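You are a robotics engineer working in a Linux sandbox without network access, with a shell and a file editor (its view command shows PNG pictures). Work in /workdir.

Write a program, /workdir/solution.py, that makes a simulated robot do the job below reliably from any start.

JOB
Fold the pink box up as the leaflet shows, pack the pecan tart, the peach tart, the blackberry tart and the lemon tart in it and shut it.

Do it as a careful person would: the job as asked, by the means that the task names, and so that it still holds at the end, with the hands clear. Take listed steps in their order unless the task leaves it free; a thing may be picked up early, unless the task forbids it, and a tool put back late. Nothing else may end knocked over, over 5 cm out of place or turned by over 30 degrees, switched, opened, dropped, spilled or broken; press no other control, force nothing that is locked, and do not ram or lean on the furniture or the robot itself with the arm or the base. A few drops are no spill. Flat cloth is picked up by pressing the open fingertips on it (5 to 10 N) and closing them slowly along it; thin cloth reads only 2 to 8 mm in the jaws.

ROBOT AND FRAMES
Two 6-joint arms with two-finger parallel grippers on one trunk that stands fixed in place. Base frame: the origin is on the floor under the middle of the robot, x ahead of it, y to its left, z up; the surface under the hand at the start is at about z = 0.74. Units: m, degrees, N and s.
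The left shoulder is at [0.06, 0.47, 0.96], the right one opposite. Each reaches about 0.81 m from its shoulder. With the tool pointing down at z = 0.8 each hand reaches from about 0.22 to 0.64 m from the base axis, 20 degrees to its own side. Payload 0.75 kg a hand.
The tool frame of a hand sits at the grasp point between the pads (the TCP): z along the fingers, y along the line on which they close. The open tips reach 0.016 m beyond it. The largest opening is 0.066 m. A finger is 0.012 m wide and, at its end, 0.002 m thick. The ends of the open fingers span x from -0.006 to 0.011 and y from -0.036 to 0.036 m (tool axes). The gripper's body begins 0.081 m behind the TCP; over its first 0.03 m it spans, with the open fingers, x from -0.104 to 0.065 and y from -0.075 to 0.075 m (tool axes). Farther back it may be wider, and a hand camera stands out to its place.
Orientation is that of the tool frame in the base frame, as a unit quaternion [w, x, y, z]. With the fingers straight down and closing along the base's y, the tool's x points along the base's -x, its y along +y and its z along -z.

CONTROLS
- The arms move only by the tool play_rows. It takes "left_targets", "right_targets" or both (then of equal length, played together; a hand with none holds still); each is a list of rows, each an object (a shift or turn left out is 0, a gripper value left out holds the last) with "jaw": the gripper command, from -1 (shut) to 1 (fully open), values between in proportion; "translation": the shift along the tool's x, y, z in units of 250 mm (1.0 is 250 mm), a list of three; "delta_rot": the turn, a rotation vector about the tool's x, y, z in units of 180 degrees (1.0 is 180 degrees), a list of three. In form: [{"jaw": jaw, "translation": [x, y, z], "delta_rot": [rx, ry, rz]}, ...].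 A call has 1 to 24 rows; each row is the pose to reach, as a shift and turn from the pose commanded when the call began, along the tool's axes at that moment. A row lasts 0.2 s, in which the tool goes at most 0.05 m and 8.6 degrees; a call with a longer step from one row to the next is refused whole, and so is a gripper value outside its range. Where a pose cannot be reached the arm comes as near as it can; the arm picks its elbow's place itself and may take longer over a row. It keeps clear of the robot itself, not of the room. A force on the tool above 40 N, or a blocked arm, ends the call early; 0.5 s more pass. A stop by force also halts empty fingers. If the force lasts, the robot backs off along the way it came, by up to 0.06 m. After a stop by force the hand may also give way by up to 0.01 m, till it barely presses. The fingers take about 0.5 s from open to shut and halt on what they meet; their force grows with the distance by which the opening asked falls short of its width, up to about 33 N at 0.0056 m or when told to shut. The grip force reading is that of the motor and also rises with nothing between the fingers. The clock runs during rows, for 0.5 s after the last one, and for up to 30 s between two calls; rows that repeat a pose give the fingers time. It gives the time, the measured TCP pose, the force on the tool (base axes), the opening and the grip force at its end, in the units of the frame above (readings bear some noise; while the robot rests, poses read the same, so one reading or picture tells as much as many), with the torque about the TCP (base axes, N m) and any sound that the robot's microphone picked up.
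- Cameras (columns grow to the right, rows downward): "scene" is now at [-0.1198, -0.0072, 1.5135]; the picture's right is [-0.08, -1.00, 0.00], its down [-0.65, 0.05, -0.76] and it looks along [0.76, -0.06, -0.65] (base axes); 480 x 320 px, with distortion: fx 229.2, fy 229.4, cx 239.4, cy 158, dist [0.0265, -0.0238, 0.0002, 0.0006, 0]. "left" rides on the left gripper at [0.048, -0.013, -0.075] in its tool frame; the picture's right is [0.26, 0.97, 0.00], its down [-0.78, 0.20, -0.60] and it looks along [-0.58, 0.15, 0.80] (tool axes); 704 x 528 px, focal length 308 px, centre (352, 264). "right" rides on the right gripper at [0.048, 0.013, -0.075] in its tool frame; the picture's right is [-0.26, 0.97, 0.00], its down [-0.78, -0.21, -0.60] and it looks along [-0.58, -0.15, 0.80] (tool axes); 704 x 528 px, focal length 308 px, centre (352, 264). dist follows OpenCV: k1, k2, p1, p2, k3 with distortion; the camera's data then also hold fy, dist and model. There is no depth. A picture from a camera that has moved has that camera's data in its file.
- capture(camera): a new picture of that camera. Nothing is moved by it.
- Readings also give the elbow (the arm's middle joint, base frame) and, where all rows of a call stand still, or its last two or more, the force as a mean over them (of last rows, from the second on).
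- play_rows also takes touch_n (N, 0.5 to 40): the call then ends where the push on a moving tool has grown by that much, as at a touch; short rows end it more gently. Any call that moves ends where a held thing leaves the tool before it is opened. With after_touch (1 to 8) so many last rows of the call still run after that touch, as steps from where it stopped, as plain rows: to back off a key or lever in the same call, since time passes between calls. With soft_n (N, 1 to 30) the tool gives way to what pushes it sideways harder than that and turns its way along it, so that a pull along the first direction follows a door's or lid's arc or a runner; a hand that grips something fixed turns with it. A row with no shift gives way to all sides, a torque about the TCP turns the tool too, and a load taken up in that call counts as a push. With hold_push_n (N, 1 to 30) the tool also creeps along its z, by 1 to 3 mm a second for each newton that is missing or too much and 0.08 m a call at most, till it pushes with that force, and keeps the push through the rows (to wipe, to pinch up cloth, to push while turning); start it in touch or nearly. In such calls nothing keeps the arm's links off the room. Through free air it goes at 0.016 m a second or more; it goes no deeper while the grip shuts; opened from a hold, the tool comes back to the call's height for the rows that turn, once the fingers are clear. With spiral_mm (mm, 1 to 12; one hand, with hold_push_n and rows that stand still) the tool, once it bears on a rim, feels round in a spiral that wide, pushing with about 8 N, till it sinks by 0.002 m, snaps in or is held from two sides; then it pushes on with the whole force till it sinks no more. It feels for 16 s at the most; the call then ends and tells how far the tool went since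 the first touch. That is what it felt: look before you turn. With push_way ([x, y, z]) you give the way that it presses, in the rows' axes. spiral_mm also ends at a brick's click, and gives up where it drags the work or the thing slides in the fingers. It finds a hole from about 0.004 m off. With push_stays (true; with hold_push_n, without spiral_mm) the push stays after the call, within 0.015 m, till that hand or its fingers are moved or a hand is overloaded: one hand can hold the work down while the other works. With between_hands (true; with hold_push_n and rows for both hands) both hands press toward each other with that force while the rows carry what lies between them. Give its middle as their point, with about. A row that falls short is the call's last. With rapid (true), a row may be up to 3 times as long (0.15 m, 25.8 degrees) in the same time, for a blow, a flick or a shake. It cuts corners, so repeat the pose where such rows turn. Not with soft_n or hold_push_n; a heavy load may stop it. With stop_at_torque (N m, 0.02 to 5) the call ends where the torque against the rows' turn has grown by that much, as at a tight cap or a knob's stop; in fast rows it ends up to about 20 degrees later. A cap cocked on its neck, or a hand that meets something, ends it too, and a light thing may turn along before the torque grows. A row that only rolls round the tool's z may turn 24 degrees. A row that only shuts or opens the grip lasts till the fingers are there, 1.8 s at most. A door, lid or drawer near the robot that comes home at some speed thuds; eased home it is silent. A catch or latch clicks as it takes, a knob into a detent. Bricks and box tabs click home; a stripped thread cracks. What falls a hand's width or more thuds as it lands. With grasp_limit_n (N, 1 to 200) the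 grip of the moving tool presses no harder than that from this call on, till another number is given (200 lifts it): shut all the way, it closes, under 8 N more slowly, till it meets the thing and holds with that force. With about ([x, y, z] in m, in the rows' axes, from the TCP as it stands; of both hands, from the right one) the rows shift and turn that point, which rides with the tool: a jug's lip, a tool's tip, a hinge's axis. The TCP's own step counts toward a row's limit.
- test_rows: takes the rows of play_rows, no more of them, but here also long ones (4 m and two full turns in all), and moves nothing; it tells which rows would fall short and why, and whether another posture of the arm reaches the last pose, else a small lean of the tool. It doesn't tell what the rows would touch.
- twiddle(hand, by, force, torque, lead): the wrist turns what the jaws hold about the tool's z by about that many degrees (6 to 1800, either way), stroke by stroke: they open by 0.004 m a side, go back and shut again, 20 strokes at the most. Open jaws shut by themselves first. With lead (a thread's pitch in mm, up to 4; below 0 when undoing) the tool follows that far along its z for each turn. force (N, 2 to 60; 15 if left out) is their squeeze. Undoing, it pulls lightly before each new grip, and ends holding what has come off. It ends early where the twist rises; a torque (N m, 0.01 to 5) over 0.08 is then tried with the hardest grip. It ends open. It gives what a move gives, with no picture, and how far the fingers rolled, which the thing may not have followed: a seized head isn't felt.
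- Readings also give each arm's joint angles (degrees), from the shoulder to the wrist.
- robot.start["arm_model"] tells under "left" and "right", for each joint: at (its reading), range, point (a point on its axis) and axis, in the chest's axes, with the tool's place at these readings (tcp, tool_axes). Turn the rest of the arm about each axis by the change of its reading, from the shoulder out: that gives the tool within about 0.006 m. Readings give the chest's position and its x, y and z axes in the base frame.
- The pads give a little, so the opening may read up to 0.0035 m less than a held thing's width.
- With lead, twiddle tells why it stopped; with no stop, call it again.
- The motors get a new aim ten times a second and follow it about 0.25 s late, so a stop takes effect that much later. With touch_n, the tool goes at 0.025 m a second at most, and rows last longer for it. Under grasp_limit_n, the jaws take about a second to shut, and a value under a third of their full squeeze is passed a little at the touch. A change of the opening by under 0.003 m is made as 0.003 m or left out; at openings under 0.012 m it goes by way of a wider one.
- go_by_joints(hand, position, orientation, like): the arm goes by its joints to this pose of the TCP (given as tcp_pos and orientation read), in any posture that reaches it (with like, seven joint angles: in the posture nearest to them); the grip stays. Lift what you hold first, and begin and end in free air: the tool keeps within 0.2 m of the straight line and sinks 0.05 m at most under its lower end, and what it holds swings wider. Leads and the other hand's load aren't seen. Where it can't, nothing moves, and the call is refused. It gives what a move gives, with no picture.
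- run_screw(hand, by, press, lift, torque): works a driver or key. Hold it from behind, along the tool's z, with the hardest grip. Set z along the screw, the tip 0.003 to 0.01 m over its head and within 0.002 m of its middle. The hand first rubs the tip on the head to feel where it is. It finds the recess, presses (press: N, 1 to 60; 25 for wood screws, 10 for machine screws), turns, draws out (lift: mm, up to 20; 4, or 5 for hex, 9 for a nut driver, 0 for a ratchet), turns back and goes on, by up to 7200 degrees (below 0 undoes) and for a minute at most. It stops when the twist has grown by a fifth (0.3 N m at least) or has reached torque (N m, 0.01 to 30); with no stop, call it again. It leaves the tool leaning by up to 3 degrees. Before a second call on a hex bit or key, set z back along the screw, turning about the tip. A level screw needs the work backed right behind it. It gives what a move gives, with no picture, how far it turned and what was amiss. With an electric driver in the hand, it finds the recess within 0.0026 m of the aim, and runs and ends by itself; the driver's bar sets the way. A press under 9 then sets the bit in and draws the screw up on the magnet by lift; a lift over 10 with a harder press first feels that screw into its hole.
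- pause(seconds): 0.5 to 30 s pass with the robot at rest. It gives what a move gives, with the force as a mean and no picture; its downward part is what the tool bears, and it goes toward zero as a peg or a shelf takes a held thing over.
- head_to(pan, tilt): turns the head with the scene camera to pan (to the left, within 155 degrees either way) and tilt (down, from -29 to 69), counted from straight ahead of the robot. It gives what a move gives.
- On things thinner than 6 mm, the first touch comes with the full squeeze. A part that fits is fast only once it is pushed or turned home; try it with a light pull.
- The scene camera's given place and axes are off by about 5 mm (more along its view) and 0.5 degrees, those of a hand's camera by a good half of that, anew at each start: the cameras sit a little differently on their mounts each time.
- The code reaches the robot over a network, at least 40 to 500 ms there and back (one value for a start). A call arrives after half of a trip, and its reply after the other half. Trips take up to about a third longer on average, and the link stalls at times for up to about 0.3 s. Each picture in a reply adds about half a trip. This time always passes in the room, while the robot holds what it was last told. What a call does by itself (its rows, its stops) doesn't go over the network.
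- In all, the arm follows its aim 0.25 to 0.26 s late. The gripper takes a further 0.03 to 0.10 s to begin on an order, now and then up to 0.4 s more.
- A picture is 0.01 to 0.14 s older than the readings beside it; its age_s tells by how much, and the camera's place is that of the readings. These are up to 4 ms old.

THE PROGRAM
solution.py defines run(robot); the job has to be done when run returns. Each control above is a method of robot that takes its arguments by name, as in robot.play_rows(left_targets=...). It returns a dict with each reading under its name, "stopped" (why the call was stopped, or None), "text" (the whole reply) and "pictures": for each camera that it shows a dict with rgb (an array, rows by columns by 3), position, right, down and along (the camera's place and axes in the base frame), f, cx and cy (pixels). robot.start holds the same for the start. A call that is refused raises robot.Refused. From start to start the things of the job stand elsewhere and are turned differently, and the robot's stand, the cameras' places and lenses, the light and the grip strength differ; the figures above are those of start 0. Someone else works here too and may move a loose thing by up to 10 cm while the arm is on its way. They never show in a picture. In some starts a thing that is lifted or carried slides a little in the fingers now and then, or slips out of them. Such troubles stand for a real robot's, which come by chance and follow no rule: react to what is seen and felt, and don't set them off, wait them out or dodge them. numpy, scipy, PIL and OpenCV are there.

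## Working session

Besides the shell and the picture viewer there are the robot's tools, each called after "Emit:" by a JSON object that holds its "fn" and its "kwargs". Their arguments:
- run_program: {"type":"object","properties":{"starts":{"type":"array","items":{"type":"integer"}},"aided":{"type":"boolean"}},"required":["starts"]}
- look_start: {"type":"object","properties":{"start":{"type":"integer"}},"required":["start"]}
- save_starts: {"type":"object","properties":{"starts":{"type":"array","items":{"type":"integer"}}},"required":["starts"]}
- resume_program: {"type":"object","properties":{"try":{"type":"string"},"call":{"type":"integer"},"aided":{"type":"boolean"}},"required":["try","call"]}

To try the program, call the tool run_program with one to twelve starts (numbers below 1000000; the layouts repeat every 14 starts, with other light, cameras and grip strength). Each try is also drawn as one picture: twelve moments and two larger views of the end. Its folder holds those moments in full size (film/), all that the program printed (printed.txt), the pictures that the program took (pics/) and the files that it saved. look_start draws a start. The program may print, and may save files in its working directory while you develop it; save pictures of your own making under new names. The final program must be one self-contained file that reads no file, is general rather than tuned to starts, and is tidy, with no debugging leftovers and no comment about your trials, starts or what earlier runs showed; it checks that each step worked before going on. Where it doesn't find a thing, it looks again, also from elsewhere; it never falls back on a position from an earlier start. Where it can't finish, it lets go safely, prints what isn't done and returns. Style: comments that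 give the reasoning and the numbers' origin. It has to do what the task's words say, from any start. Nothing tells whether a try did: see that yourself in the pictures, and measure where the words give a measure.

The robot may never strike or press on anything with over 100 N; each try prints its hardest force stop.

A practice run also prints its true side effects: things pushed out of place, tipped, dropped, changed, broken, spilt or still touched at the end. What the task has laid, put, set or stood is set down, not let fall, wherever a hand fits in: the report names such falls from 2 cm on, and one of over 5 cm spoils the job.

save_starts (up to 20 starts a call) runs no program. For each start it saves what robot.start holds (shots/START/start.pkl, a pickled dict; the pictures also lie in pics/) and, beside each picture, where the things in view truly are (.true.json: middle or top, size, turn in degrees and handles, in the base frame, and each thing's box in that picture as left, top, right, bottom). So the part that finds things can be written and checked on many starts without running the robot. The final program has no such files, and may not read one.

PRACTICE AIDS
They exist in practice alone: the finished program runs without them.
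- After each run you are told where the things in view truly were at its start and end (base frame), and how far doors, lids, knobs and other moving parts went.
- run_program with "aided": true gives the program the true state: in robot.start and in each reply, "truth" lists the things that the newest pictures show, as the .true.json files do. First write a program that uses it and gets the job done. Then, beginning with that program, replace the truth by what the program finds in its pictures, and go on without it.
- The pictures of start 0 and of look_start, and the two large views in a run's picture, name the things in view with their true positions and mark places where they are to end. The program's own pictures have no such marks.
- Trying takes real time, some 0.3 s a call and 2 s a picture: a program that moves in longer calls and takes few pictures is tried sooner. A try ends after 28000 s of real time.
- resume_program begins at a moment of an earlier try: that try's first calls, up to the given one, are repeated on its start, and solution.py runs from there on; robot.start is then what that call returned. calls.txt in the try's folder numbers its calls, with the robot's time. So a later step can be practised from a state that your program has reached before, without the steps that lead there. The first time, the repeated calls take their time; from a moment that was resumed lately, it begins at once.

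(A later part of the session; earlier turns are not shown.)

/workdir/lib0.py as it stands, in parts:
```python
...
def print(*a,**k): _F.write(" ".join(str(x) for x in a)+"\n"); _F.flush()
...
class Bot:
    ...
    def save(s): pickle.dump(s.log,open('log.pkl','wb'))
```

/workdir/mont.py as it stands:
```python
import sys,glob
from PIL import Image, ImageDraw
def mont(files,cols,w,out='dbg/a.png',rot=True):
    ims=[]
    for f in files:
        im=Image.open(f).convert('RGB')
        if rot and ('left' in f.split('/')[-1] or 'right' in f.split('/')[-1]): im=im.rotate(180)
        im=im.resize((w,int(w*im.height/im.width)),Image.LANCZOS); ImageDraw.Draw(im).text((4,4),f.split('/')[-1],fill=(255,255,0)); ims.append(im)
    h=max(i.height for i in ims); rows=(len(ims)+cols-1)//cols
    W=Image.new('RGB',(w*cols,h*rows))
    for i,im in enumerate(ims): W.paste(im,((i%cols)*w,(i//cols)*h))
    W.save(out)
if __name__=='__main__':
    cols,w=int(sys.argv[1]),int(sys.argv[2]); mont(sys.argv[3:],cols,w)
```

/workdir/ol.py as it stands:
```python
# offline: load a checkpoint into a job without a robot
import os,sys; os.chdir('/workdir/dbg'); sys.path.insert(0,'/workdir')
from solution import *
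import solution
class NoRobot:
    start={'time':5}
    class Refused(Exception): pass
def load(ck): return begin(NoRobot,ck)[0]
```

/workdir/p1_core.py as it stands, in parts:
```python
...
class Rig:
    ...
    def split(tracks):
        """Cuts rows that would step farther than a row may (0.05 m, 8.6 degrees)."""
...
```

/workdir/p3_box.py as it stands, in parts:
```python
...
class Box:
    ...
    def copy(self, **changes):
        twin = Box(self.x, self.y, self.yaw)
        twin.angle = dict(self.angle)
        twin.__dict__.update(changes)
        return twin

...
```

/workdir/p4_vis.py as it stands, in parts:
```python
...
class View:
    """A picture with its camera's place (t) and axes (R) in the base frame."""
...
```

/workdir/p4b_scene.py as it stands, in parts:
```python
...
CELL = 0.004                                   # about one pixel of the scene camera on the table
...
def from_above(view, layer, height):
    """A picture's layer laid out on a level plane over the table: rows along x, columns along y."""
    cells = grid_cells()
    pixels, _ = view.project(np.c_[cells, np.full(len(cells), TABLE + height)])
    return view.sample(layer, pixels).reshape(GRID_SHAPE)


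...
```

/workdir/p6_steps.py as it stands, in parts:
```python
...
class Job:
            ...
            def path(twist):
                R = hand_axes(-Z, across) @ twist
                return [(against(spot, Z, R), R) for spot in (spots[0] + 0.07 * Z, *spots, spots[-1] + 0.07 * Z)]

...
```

View /workdir/runs/099_start110/film/09_792s.png

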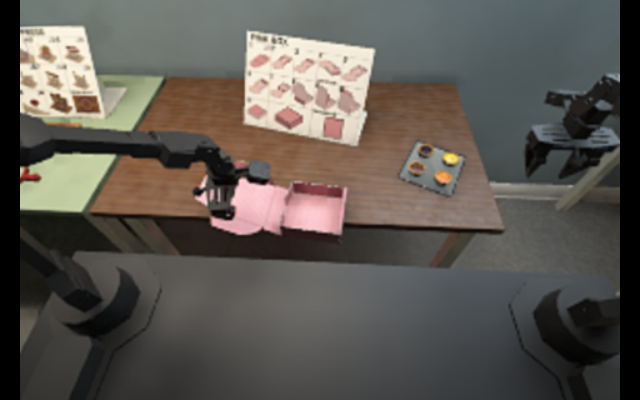

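```bash
cd /workdir && P=runs/099_start110/pics; python3 mont.py 4 400 $P/360_left.png $P/362_left.png $P/371_left.png $P/373_left.png $P/375_left.png $P/385_left.png $P/395_left.png $P/407_left.png $P/417_left.png $P/419_left.png $P/428_left.png $P/436_left.png $P/438_left.png $P/440_left.png $P/442_left.png $P/444_left.png; grep -n capture runs/099_start110/calls.txt | tail -42 | awk '{print $2}' | tr '\n' ' '
```

```text
537.0 539.9 616.3 632.9 645.4 654.2 658.5 682.3 687.7 692.7 711.7 729.9 754.9 775.2 777.4 793.0 811.4 814.6 820.0 826.0 832.6 836.3 840.6 845.0 851.7 866.4 871.3 878.7 884.0 889.0 894.5 901.0 908.9 911.4 922.2 929.8 935.1 940.8 947.4 950.2 955.6 960.5 # NOTES (keep updated)
```

View /workdir/dbg/a.png

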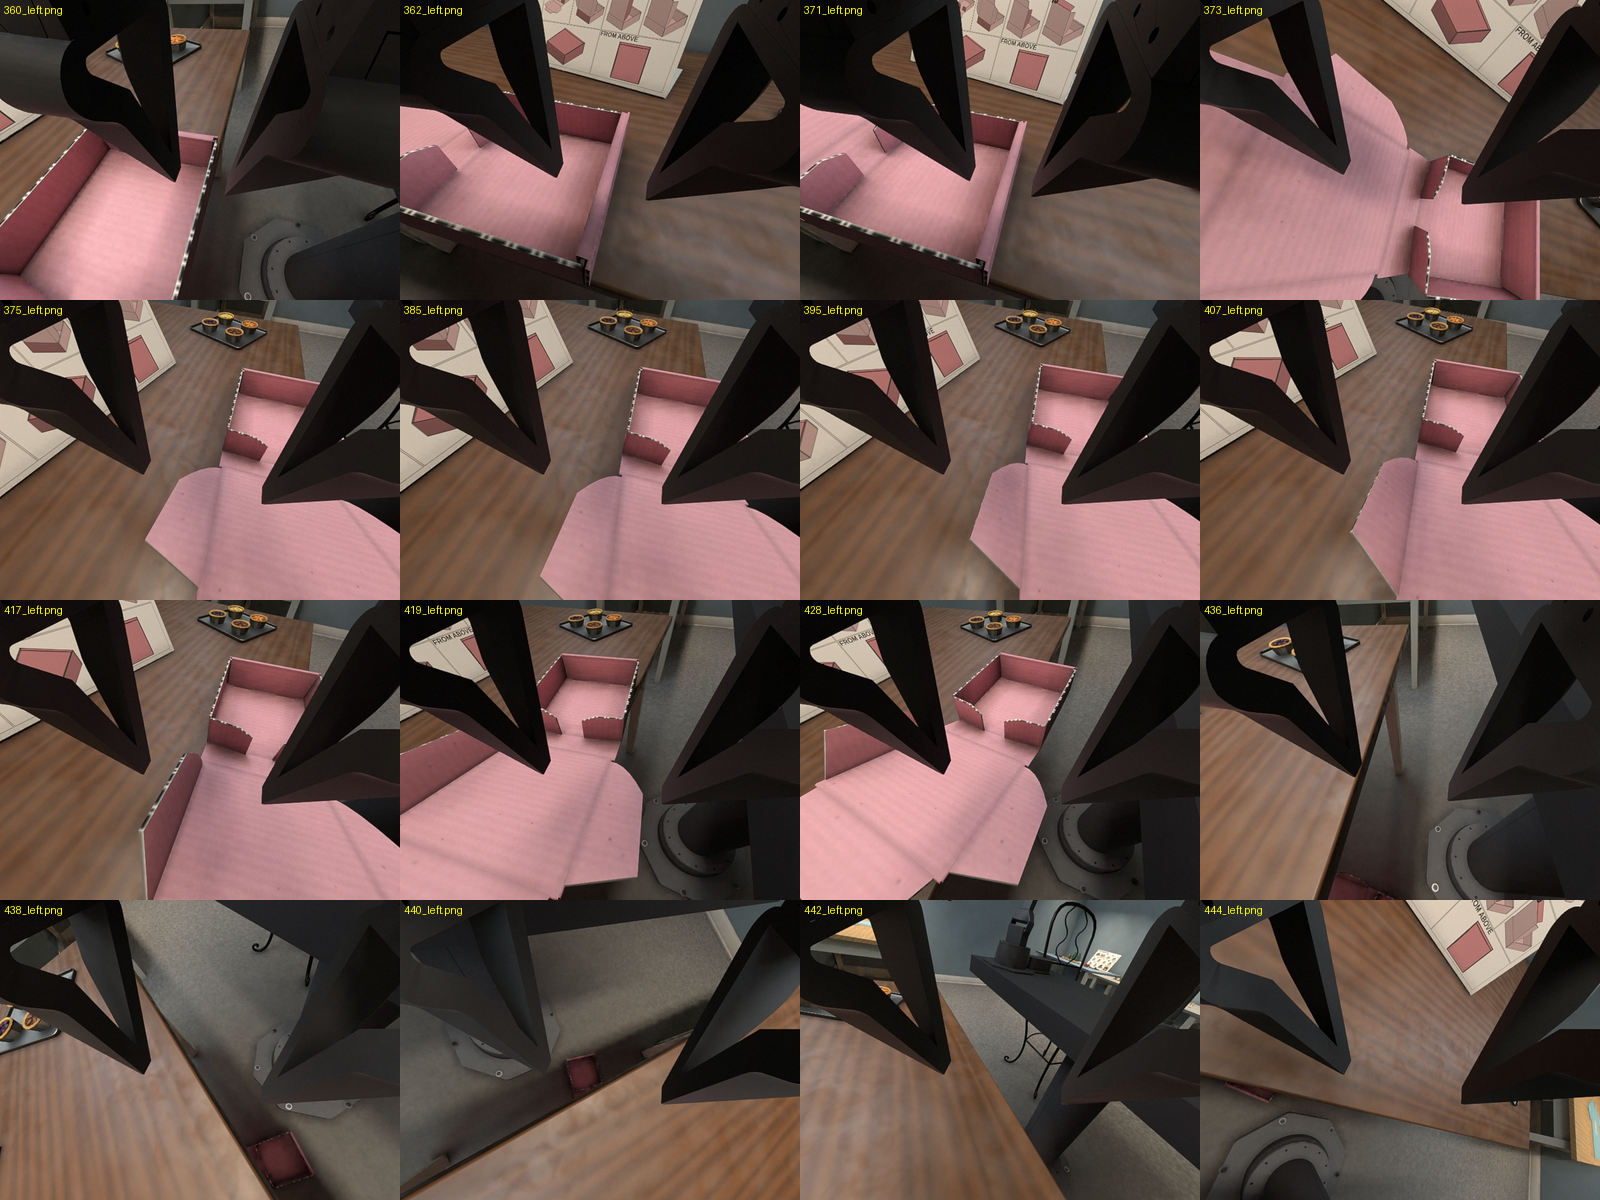

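```bash
cd /workdir
cat t15.py; cat mk.sh; ls shots | wc -l; ls shots | tr '\n' ' '; ls -d runs/09[0-9]_* | wc -l; ls runs/099_start110/pics | grep scene; ls runs/098_start54/pics | grep scene
```

```text
from ol import *
import glob,sys
def mkview(d):
    v=View(dict(rgb=d['rgb'],f=d['focal'][0],fy=d['focal'][1],cx=d['centre'][0],cy=d['centre'][1],right=d['R'][:,0],down=d['R'][:,1],along=d['R'][:,2],position=d['t']),d['hand']); v.slack=d['slack']; return v
if __name__=='__main__':
  for k,f in enumerate(sorted(glob.glob('/workdir/runs/086_start25/v00[1-4].pkl'))):
    d=pickle.load(open(f,'rb')); v=mkview(d); v.slack=ROUGH_SLACK; box=mkbox(d['exp'])
    _,(v,),_=refine([v],box,{},(30,30,20,12,8,5,3,2))
    print(f[-8:],'%d/%d'%support([v],box)); draw(v,box,'/workdir/dbg/s%d.png'%k)
cat p1_core.py p3_box.py p4_vis.py p4b_scene.py p4c_tarts.py p5_eyes.py p6_steps.py dbgv.py dev2.py $1 > solution.py; python3 -m py_compile solution.py
14
0 1 10 11 12 13 2 3 4 5 6 7 8 9 54
000_scene.json
000_scene.png
006_scene.json
006_scene.png
033_scene.json
033_scene.png
451_scene.json
451_scene.png
469_scene.json
469_scene.png
486_scene.json
486_scene.png
000_scene.json
000_scene.png
006_scene.json
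006_scene.png
035_scene.json
035_scene.png
621_scene.json
621_scene.png
```

```bash
cd /workdir && cat ol.py && cat > t34.py <<'E'
from ol import *
import glob,json,re,os
from PIL import Image
def sview(f):
    d=json.load(open(f[:-4]+'.json')); d['rgb']=np.array(Image.open(f).convert('RGB')); return View(d)
def firsts():
    out={}
    for r in sorted(glob.glob('/workdir/runs/0[89]*_start*')):
        n=int(r.split('start')[1]); fs=sorted(glob.glob(r+'/pics/*_scene.png'))
        if len(fs)>1 and int(os.path.basename(fs[1])[:3])<12: out[n]=fs[1]
    return out
if __name__=='__main__':
    F=firsts(); print(len(F),sorted(F))
    import sys
    ns=sorted(F,key=lambda n:(n%14,n)); a,b=int(sys.argv[1]),int(sys.argv[2]); ims=[]
    for n in ns[a:b]:
        v=sview(F[n]); im=np.stack([from_above(v,v.smooth[...,k],0) for k in range(3)],2)
        im=im[60:215,60:350][::-1,::-1].astype('u1').copy()
        for x in (0.2,0.3,0.4,0.5,0.6,0.7):
            r=214-int(round((x+0.1)/CELL)); im[r,:8]=(255,255,0); im[r,-8:]=(255,255,0)
        cv2.putText(im,'%d (L%d)'%(n,n%14),(12,12),0,0.4,(0,255,0)); ims.append(im)
    while len(ims)%6: ims.append(ims[0]*0)
    Image.fromarray(np.vstack([np.hstack(ims[k:k+6]) for k in range(0,len(ims),6)])).save('/workdir/dbg/a.png')
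E
python3 t34.py 0 48
```

```text
# offline: load a checkpoint into a job without a robot
import os,sys; os.chdir('/workdir/dbg'); sys.path.insert(0,'/workdir')
from solution import *
import solution
class NoRobot:
    start={'time':5}
    class Refused(Exception): pass
def load(ck): return begin(NoRobot,ck)[0]
83 [0, 1, 2, 3, 4, 7, 12, 13, 15, 17, 19, 20, 23, 24, 25, 28, 29, 30, 31, 32, 33, 34, 35, 36, 37, 38, 39, 40, 41, 42, 43, 44, 45, 46, 47, 48, 49, 50, 51, 52, 53, 54, 55, 56, 57, 58, 59, 60, 61, 62, 63, 64, 65, 66, 67, 68, 69, 70, 71, 72, 73, 74, 75, 76, 77, 78, 79, 81, 82, 84, 85, 100, 101, 102, 103, 104, 105, 106, 107, 108, 109, 110, 111]
```

View /workdir/dbg/a.png

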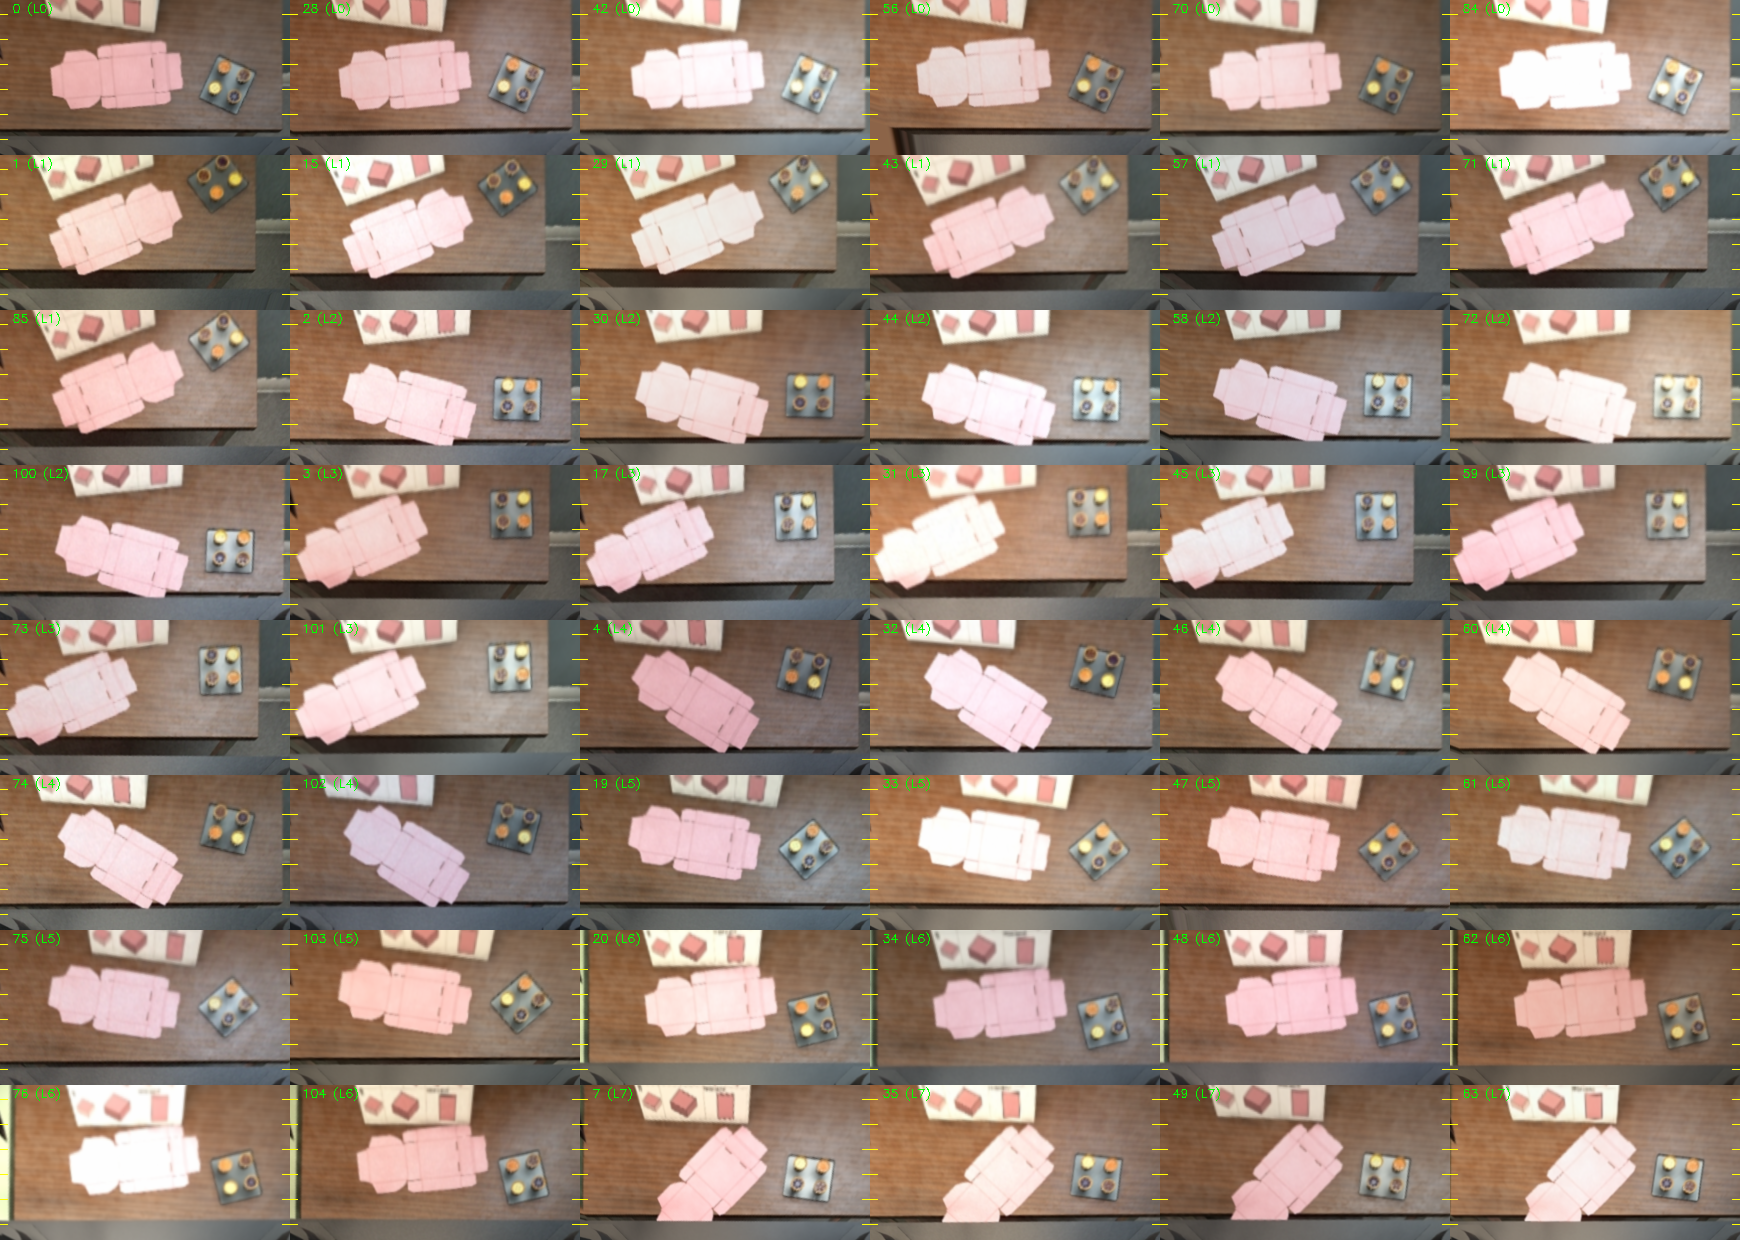

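```bash
cd /workdir && python3 t34.py 48 90
```

```text
83 [0, 1, 2, 3, 4, 7, 12, 13, 15, 17, 19, 20, 23, 24, 25, 28, 29, 30, 31, 32, 33, 34, 35, 36, 37, 38, 39, 40, 41, 42, 43, 44, 45, 46, 47, 48, 49, 50, 51, 52, 53, 54, 55, 56, 57, 58, 59, 60, 61, 62, 63, 64, 65, 66, 67, 68, 69, 70, 71, 72, 73, 74, 75, 76, 77, 78, 79, 81, 82, 84, 85, 100, 101, 102, 103, 104, 105, 106, 107, 108, 109, 110, 111]
```

View /workdir/dbg/a.png

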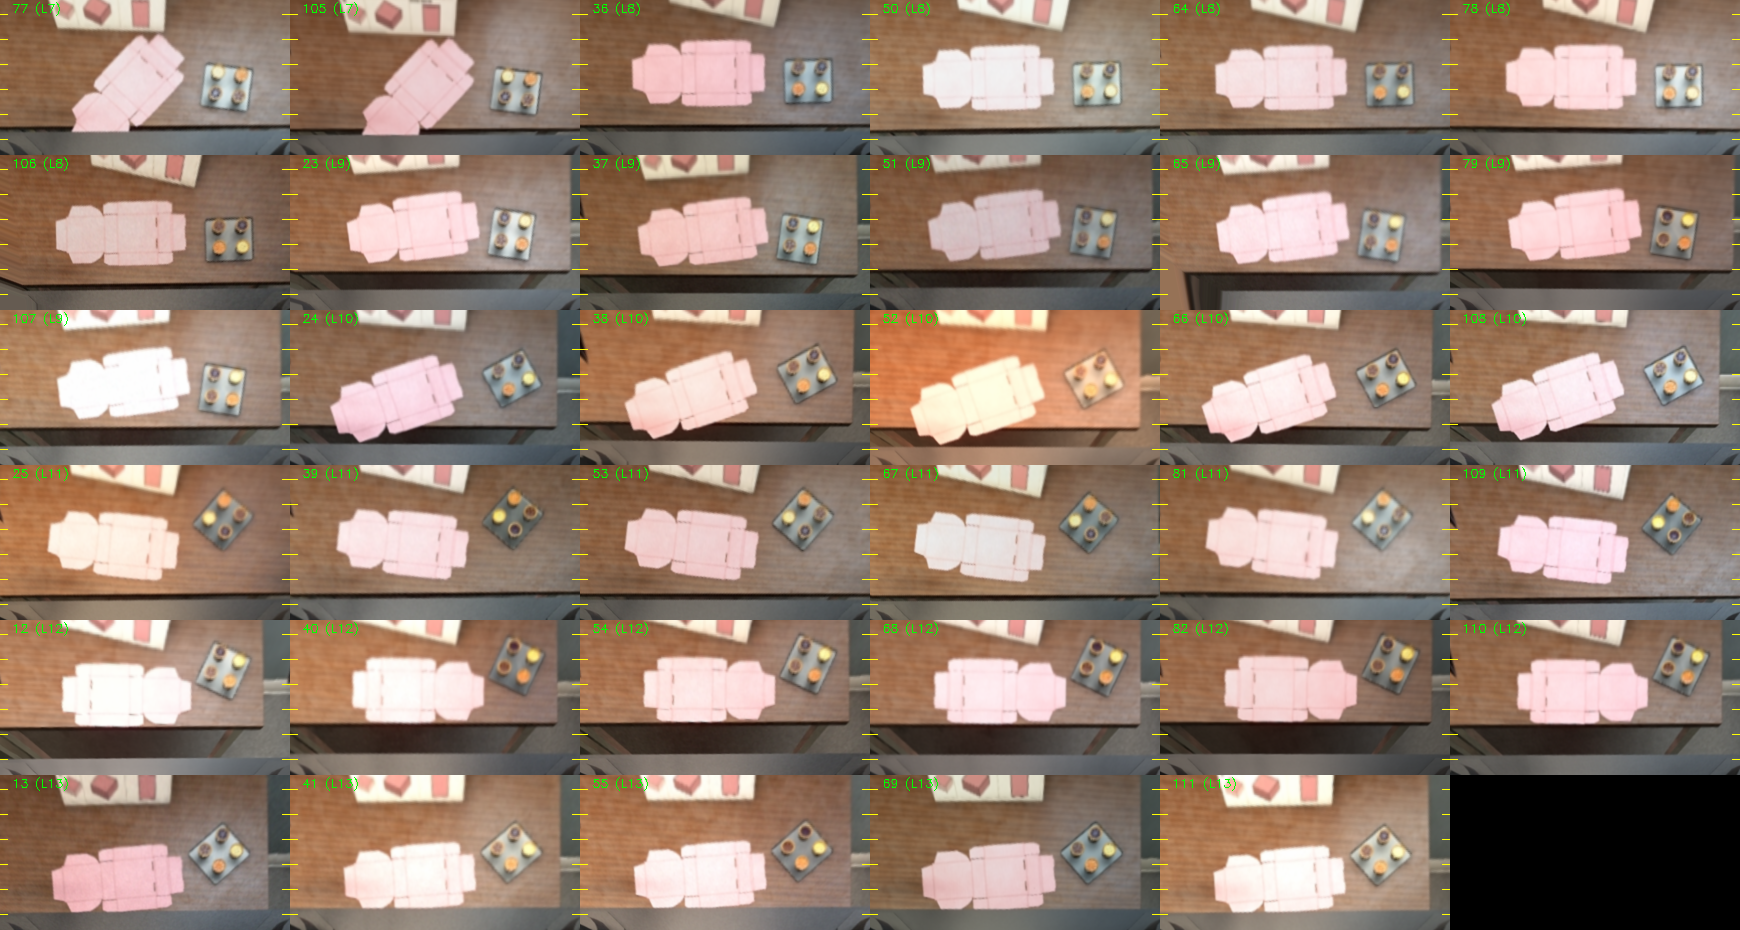

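```bash
cd /workdir && cat dry.py; cat dev2.py; cat e1.py; ls runs/098_start54/*.pkl | grep ck_; grep -n "" runs/098_start54/log.txt | head -30 | cut -c1-200
```

```text
from off import *
import sys,traceback,time
from multiprocessing import Pool
BOX={0:(.462,.066,5),1:(.434,.19,-159),2:(.366,.053,-15),3:(.469,.258,24),4:(.392,.07,-31),5:(.477,.072,-9),6:(.468,.009,6),7:(.421,.044,46),8:(.445,.049,1),9:(.473,.034,7),10:(.419,.103,18),11:(.437,.082,-7),12:(.474,.147,179),13:(.35,.053,4)}
LEAF={0:(.655,.09,0),1:(.644,.18,21),2:(.64,.12,3),3:(.648,.136,6),4:(.652,.248,-3),5:(.69,.07,-3),6:(.68,.05,0),7:(.608,.132,0),8:(.70,.02,-13),9:(.70,.09,0),10:(.66,.08,0),11:(.66,.11,-10),12:(.684,.152,-12),13:(.64,.132,0)}
DET=len(sys.argv)==2
def dry(n):
    st=pickle.load(open('shots/%d/start.pkl'%n,'rb'))
    class R0: start=st
    j=Job(R0); rig,eyes=j.rig,j.eyes; out=[]; worst={}
    eyes.box=Box(*BOX[n]); eyes.leaflet=vec(*LEAF[n][:2],TABLE),turn(Z,LEAF[n][2]); *eyes.tray,_=find_tray(View(st['pictures']['scene']))
    if n==1: eyes.tray=vec(.639,-.275,TABLE),turn(Z,-143)
    tarts=[(k,eyes.tray[0]+eyes.tray[1]@s) for k,s in zip(TARTS,rectangle(-0.043,0.043,-0.043,0.043,0)+(CRUST-TABLE)*Z)]; eyes.tarts=list(tarts)
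    def play(plans,**o):
        who='<'.join(f.name for f in traceback.extract_stack()[-4:-1][::-1])
        for a,rows in plans.items():
            ot=rig.other(a); oo=ot.outline(ot.q); th=eyes.things()
            for q,w,_ in rows:
                pts=a.outline(q); p,R=a.fk(q)
                d=dict(leaf=rig.room(pts),plate=np.maximum(pts[:,0]-0.19,pts[:,2]-0.86).min(),other=np.linalg.norm(pts[:,None]-oo[None],axis=2).min()-0.03)
                if d['other']<0.004:
                    D=np.linalg.norm(pts[:,None]-oo[None],axis=2); i,k=np.unravel_index(D.argmin(),D.shape); d['other']=min(hand_room(oo,p,R,w),hand_room(pts,*ot.pose(),0))
                    if DET: print(who,(D.min()*1000).round(),'room %.0f'%(d['other']*1000),i,k,((pts[i]-eyes.box.point(0,0,0))*1000).round(),R[:,2].round(2),R[:,0].round(2),ot.pose()[1][:,2].round(2),ot.pose()[1][:,0].round(2))
                if who.startswith('travel'): d['things']=hand_room(th,p,R,w)
                for k,v in d.items():
                    if v<0.004: worst[k,who]=min(worst.get((k,who),1),v)
            a.q,a.width,a.push=rows[-1]; rig.clicks=1
    rig.play=play; rig.anchor=lambda a:None; rig.settle=lambda a,**k:None; rig.where=lambda a:a.pose()
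    def gap(a):
        f=traceback.extract_stack()[-2].name
        return {'grip':0.002,'pinch':0.058,'move_tart':0.042}.get(f,a.width)
    rig.gap=gap
    def glance(a,c=()):
        for k in c:
            if k.startswith(('side','wing')) and eyes.box.angle[k]>70 and eyes.box.angle[k]<86: eyes.box.angle[k]=86 if k[0]=='s' else 92
        return True
    eyes.glance=glance
    pinch=j.pinch
    def p2(arm,tw,name,off):
        pinch(arm,tw,name,off); j.nxt=(name,8 if name=='wall top' else 45)
    j.pinch=p2; st0=j.straddle; j.nxt=None
    def s2(*a):
        if j.nxt: eyes.box.angle[j.nxt[0]]=j.nxt[1]; j.nxt=None
        return st0(*a)
    j.straddle=s2
    def spot(a,m,r):
        return list(eyes.tarts)
    eyes.spot_tarts=spot
    def pack():
        eyes.tarts=list(tarts); rig.park(j.left)
        for k,c in tarts:
            eyes.look(j.right); _,put,_=j.plan_tart(j.right,c); j.move_tart(j.right,c); eyes.tarts.append((k,vec(*(put[0]-0.005*put[1][:,2])[:2],CRUST)))
    j.pack=pack
    def cal():
        for a in rig.arms: rig.park(a)
    j.get_bearings=cal
    for what,step in j.steps():
        try: step()
        except Trouble as e:
            out.append('FAIL %s: %s @%s %s'%(what,e,' '.join(f.name for f in traceback.extract_tb(e.__traceback__)[1:]),show(eyes.box))); break
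        if what[:9] in('raise the','turn in t','set the b'): out.append(show(eyes.box).split(')')[0][1:])
    return '%d: %s\n    %s'%(n,' | '.join(out),' '.join('%s:%s=%.0f'%(*k,v*1000) for k,v in worst.items()))
if __name__=='__main__':
    for r in Pool(6).imap(dry,[int(a) for a in sys.argv[1:]] or range(14)): print(r,flush=True)

_F=open("log.txt","a")
def log(*a): _F.write(" ".join(str(x) for x in a)+"\n"); _F.flush()
JL=False; ALLTEXT=False
class Spy:
    def __init__(s,robot): s._r=robot; s.start=robot.start; s.Refused=robot.Refused; s.n=0; s.tb=truth_box(robot.start.get('truth')); s.T={}; s.live=None; s.take(robot.start)
    def take(s,r):
        s.live=r.get('truth'); s.tb=truth_box(s.live,s.tb)
        for t in s.live or []: s.T[t['name']]=t
        if r.get('stopped'): log('   STOP',s.n,r['stopped'][:260])
        if 'text' in r:
            for l in r['text'].split('\n'):
                if l and not l.startswith(('left','right','time','chest','head')) and (ALLTEXT or any(w in l for w in('sound','click','thud','hear','short','reach','near'))): log('   TEXT',s.n,l[:250])
    def __getattr__(s,k):
        f=getattr(s._r,k)
        def g(**kw):
            s.n+=1; r=f(**kw); s.take(r); return r
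        return g
class DEyes(Eyes):
    count=0
    def note(s,*a): log(*a)
    def overview(s):
        v=Eyes.overview(s); Image.fromarray(v.rgb).save('c%03d_over.png'%s.rig.robot.n); pickle.dump(v.__dict__,open('o%03d.pkl'%s.rig.robot.n,'wb')); return v
    def snap(s,arm):
        v=Eyes.snap(s,arm); s.count+=1; spy=s.rig.robot
        pickle.dump(dict(rgb=v.rgb,hand=arm.name,t=v.t,R=v.R,focal=v.focal,centre=v.centre,slack=v.slack,exp=s.box.__dict__,truth=spy.tb and spy.tb.__dict__,T=spy.live),open('v%03d.pkl'%s.count,'wb')); return v
    def glance(s,arm,creases=(),**k):
        r=Eyes.glance(s,arm,creases,**k); spy=s.rig.robot
        draw(s.views[-1],s.box,'v%03d_%s.png'%(s.count,arm.name))
        log('LOOK%d'%s.count,'' if r else 'FAILED',show(s.box.folded({k:0 for k in CREASES if k not in creases})),'sup %d/%d'%support(s.views,s.box),'sd',' '.join('%.1f'%v for k,v in s.doubt.items() if k in creases),'| true',show(spy.tb.folded({k:0 for k in CREASES if k not in creases})) if spy.tb else '')
        return r
    def spot_tarts(s,arm,middle,reach):
        DBG.clear(); r=Eyes.spot_tarts(s,arm,middle,reach); T={k:np.array(t['centre']) for k,t in s.rig.robot.T.items() if k.endswith(' tart')}; o=[]
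        for (kind,c),g in zip(r,DBG):
            n=min(T,key=lambda n:np.linalg.norm(T[n]-c)) if T else None
            o.append('%s%s %s %s'%(kind[:4],'' if not T or n.startswith(kind) else '!'+n,((c-(T[n] if T else 0))[:2]*1000).round(1),g[:10]))
        log('TARTS%d'%s.count,'; '.join(o),'next',DBG[-1]); return r
class DRig(Rig):
    def anchor(s,arm):
        if s.robot.n>2: log('   anchor',s.robot.n,arm.name,((s.where(arm)[0]-arm.pose()[0])*1000).round(1))
        Rig.anchor(s,arm)
    def resync(s,arm,moving=False):
        Rig.resync(s,arm,moving)
        if moving: log('   resync F',s.reply[arm.name+'_ft_force'],((arm.sent[0]-s.read_tcp(arm)[0])*1000).round(1))
class DJob(Job):
    def __init__(s,robot):
        s.rig=DRig(Spy(robot)); s.eyes=DEyes(s.rig); s.left,s.right=s.rig.arms
    def note(s,tag,arm=None):
        spy=s.rig.robot; o=''
        if isinstance(tag,Trouble):
            import traceback
            lost=not isinstance(tag,Moved)
            log('TROUBLE' if lost else 'MOVED','#%d'%spy.n,':',str(tag)[:200],'@',' '.join(f.name for f in traceback.extract_tb(tag.__traceback__)[1:]))
            if not lost: return
            s.scene('trouble'); tag='state'
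        if arm:
            p,R=s.rig.where(arm); o='%s e%s F%s w%.1f'%(arm.name[0].upper(),np.round(s.box.axes.T@(p-arm.pose()[0])*1000,1),np.round(s.rig.reply[arm.name+'_ft_force']).astype(int),s.rig.gap(arm)*1000)
        if arm and JL: o+=' dq%s way%s'%(np.degrees(s.rig.read_joints(arm)+arm.zero-arm.q).round(2),arm.way.round().astype(int))
        live=[t['name'] for t in spy.live or []]; tb=spy.tb
        if tb is not None:
            tb=tb.folded({k:0 for k,v in TN.items() if 'pink box '+v not in live}); pb=spy.T.get('pink box',{})
            o+=' '+show(tb)+(' TILT%s z%s'%(pb.get('tilt'),pb['centre'][2]) if pb.get('tilt') else '')
        log('#%d'%spy.n,tag,o)
    def scene(s,tag):
        r=s.rig.robot.capture(camera='scene'); Image.fromarray(r['pictures']['scene']['rgb']).save('c%03d_%s.png'%(s.rig.robot.n,tag))
    def shot(s,arm,tag):
        r=s.rig.robot.capture(camera=arm.name); Image.fromarray(r['pictures'][arm.name]['rgb']).save('c%03d_%s_%s.png'%(s.rig.robot.n,tag,arm.name))
    def ck(s,tag):
        st=dict(n=s.rig.robot.n,count=s.eyes.count,arms=[a.__dict__ for a in s.rig.arms],box=s.box.__dict__,mount=[s.eyes.mount[a] for a in s.rig.arms],slack=[s.eyes.slack[a] for a in s.rig.arms],tb=s.rig.robot.tb and s.rig.robot.tb.__dict__,T=s.rig.robot.T,start=s.start0,extra=getattr(s,'extra',{}),tarts=s.eyes.tarts,leaflet=s.eyes.leaflet,tray=s.eyes.tray,locked=s.eyes.locked)
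        pickle.dump(st,open('ck_%s.pkl'%tag,'wb')); log('CK',tag,'call',s.rig.robot.n,'t',s.rig.reply['time'])
def mkbox(d):
    b=Box(0,0,0); b.__dict__.update(d); return b
def begin(robot,ck=None):
    if robot.start['time']<1:
        j=DJob(robot); j.start0={k:v for k,v in robot.start.items()}; return j,False
    st=pickle.load(open('/workdir/runs/'+ck,'rb'))
    class R0: start=st['start']; Refused=robot.Refused
    j=DJob(R0); j.start0=st['start']; spy=j.rig.robot; spy._r=robot; spy.n=st['n']; spy.T=st['T']; spy.tb=st['tb'] and mkbox(st['tb']); j.eyes.count=st['count']; j.extra=st['extra']
    if 'left_tcp_pos' in robot.start: j.rig.reply=robot.start
    for a,d,m,sl in zip(j.rig.arms,st['arms'],st['mount'],st['slack']): a.adrift=False; a.__dict__.update(d); j.eyes.mount[a]=m; j.eyes.slack[a]=FINE_SLACK
    j.eyes.box=mkbox(st['box']); j.eyes.tarts=st.get('tarts',[]); j.eyes.leaflet=st.get('leaflet'); j.eyes.tray=st.get('tray'); j.eyes.locked=st.get('locked',[]); return j,True
def run(robot):
    import traceback
    try: main(robot)
    except Exception: log(traceback.format_exc()[-900:])

def work(j,first=0,last=99):
    for k,(what,step) in enumerate(j.steps()):
        if not first<=k<=last: continue
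        try: j.attempt(step)
        except Trouble: log('GAVE UP',what); j.withdraw(); j.scene('end'); return False
        j.note('DONE '+what); j.ck('%d'%k)
    if last>=len(j.steps())-1: j.withdraw(); j.scene('end'); j.note('END')
def main(robot):
    j,done=begin(robot); work(j)
runs/098_start54/ck_0.pkl
runs/098_start54/ck_1.pkl
runs/098_start54/ck_2.pkl
runs/098_start54/ck_3.pkl
runs/098_start54/ck_4.pkl
runs/098_start54/ck_5.pkl
runs/098_start54/ck_6.pkl
runs/098_start54/ck_7.pkl
runs/098_start54/ck_8.pkl
runs/098_start54/ck_9.pkl
1:scores 4.985353 1.7916309 1.054179 [0.712 0.14  0.74 ] [ 0.58  -0.316  0.74 ]
2:calibration [0.4, 0.5, 0.5, 0.6, 1.1, 1.2, 0.8, 0.6] prior 2.0
3:#26 DONE find the things  (474.0 147.0 179.0) 
4:CK 0 call 26 t 67.8
5:LOOK9  (473.0 142.6 178.2)  sup 166/166 sd  | true (474.0 147.0 179.0) 
6:LOOK10  (431.8 202.6 178.5)  sup 175/175 sd  | true (432.0 207.0 180.0) 
7:LOOK11  (431.2 203.1 178.4) S+=1 sup 196/197 sd 1.2 | true (432.0 207.0 180.0) 
8:#36 pinch L e[-0.  -0.3 -0.4] F[-4  2 17] w59.8 (431.0 207.0 179.0) S+=3
9:#37 t10 L e[ 0.9 -0.1 -0.4] F[-9  4 20] w59.2 (431.0 207.0 179.0) S+=15
10:#38 t21 L e[0.5 0.2 0.4] F[-6  0 23] w58.3 (431.0 207.0 179.0) S+=28
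11:#39 t31 L e[0.7 0.2 0.3] F[-12   4  24] w57.0 (432.0 207.0 179.0) S+=39
12:#40 t42 L e[-0.3  0.5  1.2] F[-10   2  23] w55.5 (432.0 207.0 179.0) S+=51
13:LOOK12  (433.1 203.2 178.6) S+=26 sup 195/201 sd 0.7 | true (433.0 206.0 180.0) S+=26
14:#49 pinch L e[ 0.8 -0.5 -0.2] F[-3  1 18] w57.3 (433.0 206.0 180.0) S+=26
15:#50 t10 L e[ 0.3 -0.3 -0.1] F[-8  4 19] w55.8 (433.0 206.0 180.0) S+=38
16:#51 t21 L e[ 1.4 -0.1 -0.3] F[-10   3  22] w51.5 (433.0 206.0 180.0) S+=51
17:#52 t31 L e[ 0.5 -0.3  0.2] F[-12   4  25] w48.4 (434.0 206.0 180.0) S+=63
18:#53 t42 L e[ 0.7 -0.2  1.1] F[-10   3  24] w45.3 (434.0 206.0 180.0) S+=74
19:   STOP 55 stopped in row 2 (left hand): the force on the tool passed its limit at 40 N (the readings are from after the stop); the commanded pose is now the measured one
20:   resync F [-0.7, -0.1, -0.8] [ 3.7 -3.1  8.7]
21:   anchor 56 right [-0.   0.   0.1]
22:   anchor 58 left [-1.3  2.1 -1.5]
23:LOOK13  (449.0 198.7 177.2) S+=39 sup 164/175 sd 0.6 | true (449.0 202.0 178.0) S+=41
24:#64 pinch L e[-7.3 -1.5 -0.2] F[ 1  1 13] w40.6 (447.0 203.0 178.0) S+=62
25:#65 t10 L e[-5.3 -1.9 -1. ] F[-2  1 14] w25.7 (447.0 203.0 178.0) S+=89
26:#66 t21 L e[-1.5 -1.6 -0.6] F[-8  3 20] w18.6 (447.0 203.0 178.0) S+=110
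27:LOOK14  (450.4 200.3 177.7) S+=57 sup 161/184 sd 0.7 | true (450.0 203.0 179.0) S+=58
28:LOOK15  (450.0 198.4 178.3)  sup 173/173 sd 1.0 | true (450.0 203.0 179.0) 
29:#75 pinch L e[ 0.3 -1.1  0.2] F[12 -3 15] w61.7 (450.0 203.0 179.0) S+=58 S-=3
30:#76 t10 L e[ 0.9 -1.8  0.2] F[11 -4 14] w60.8 (449.0 203.0 179.0) S+=58 S-=16
```

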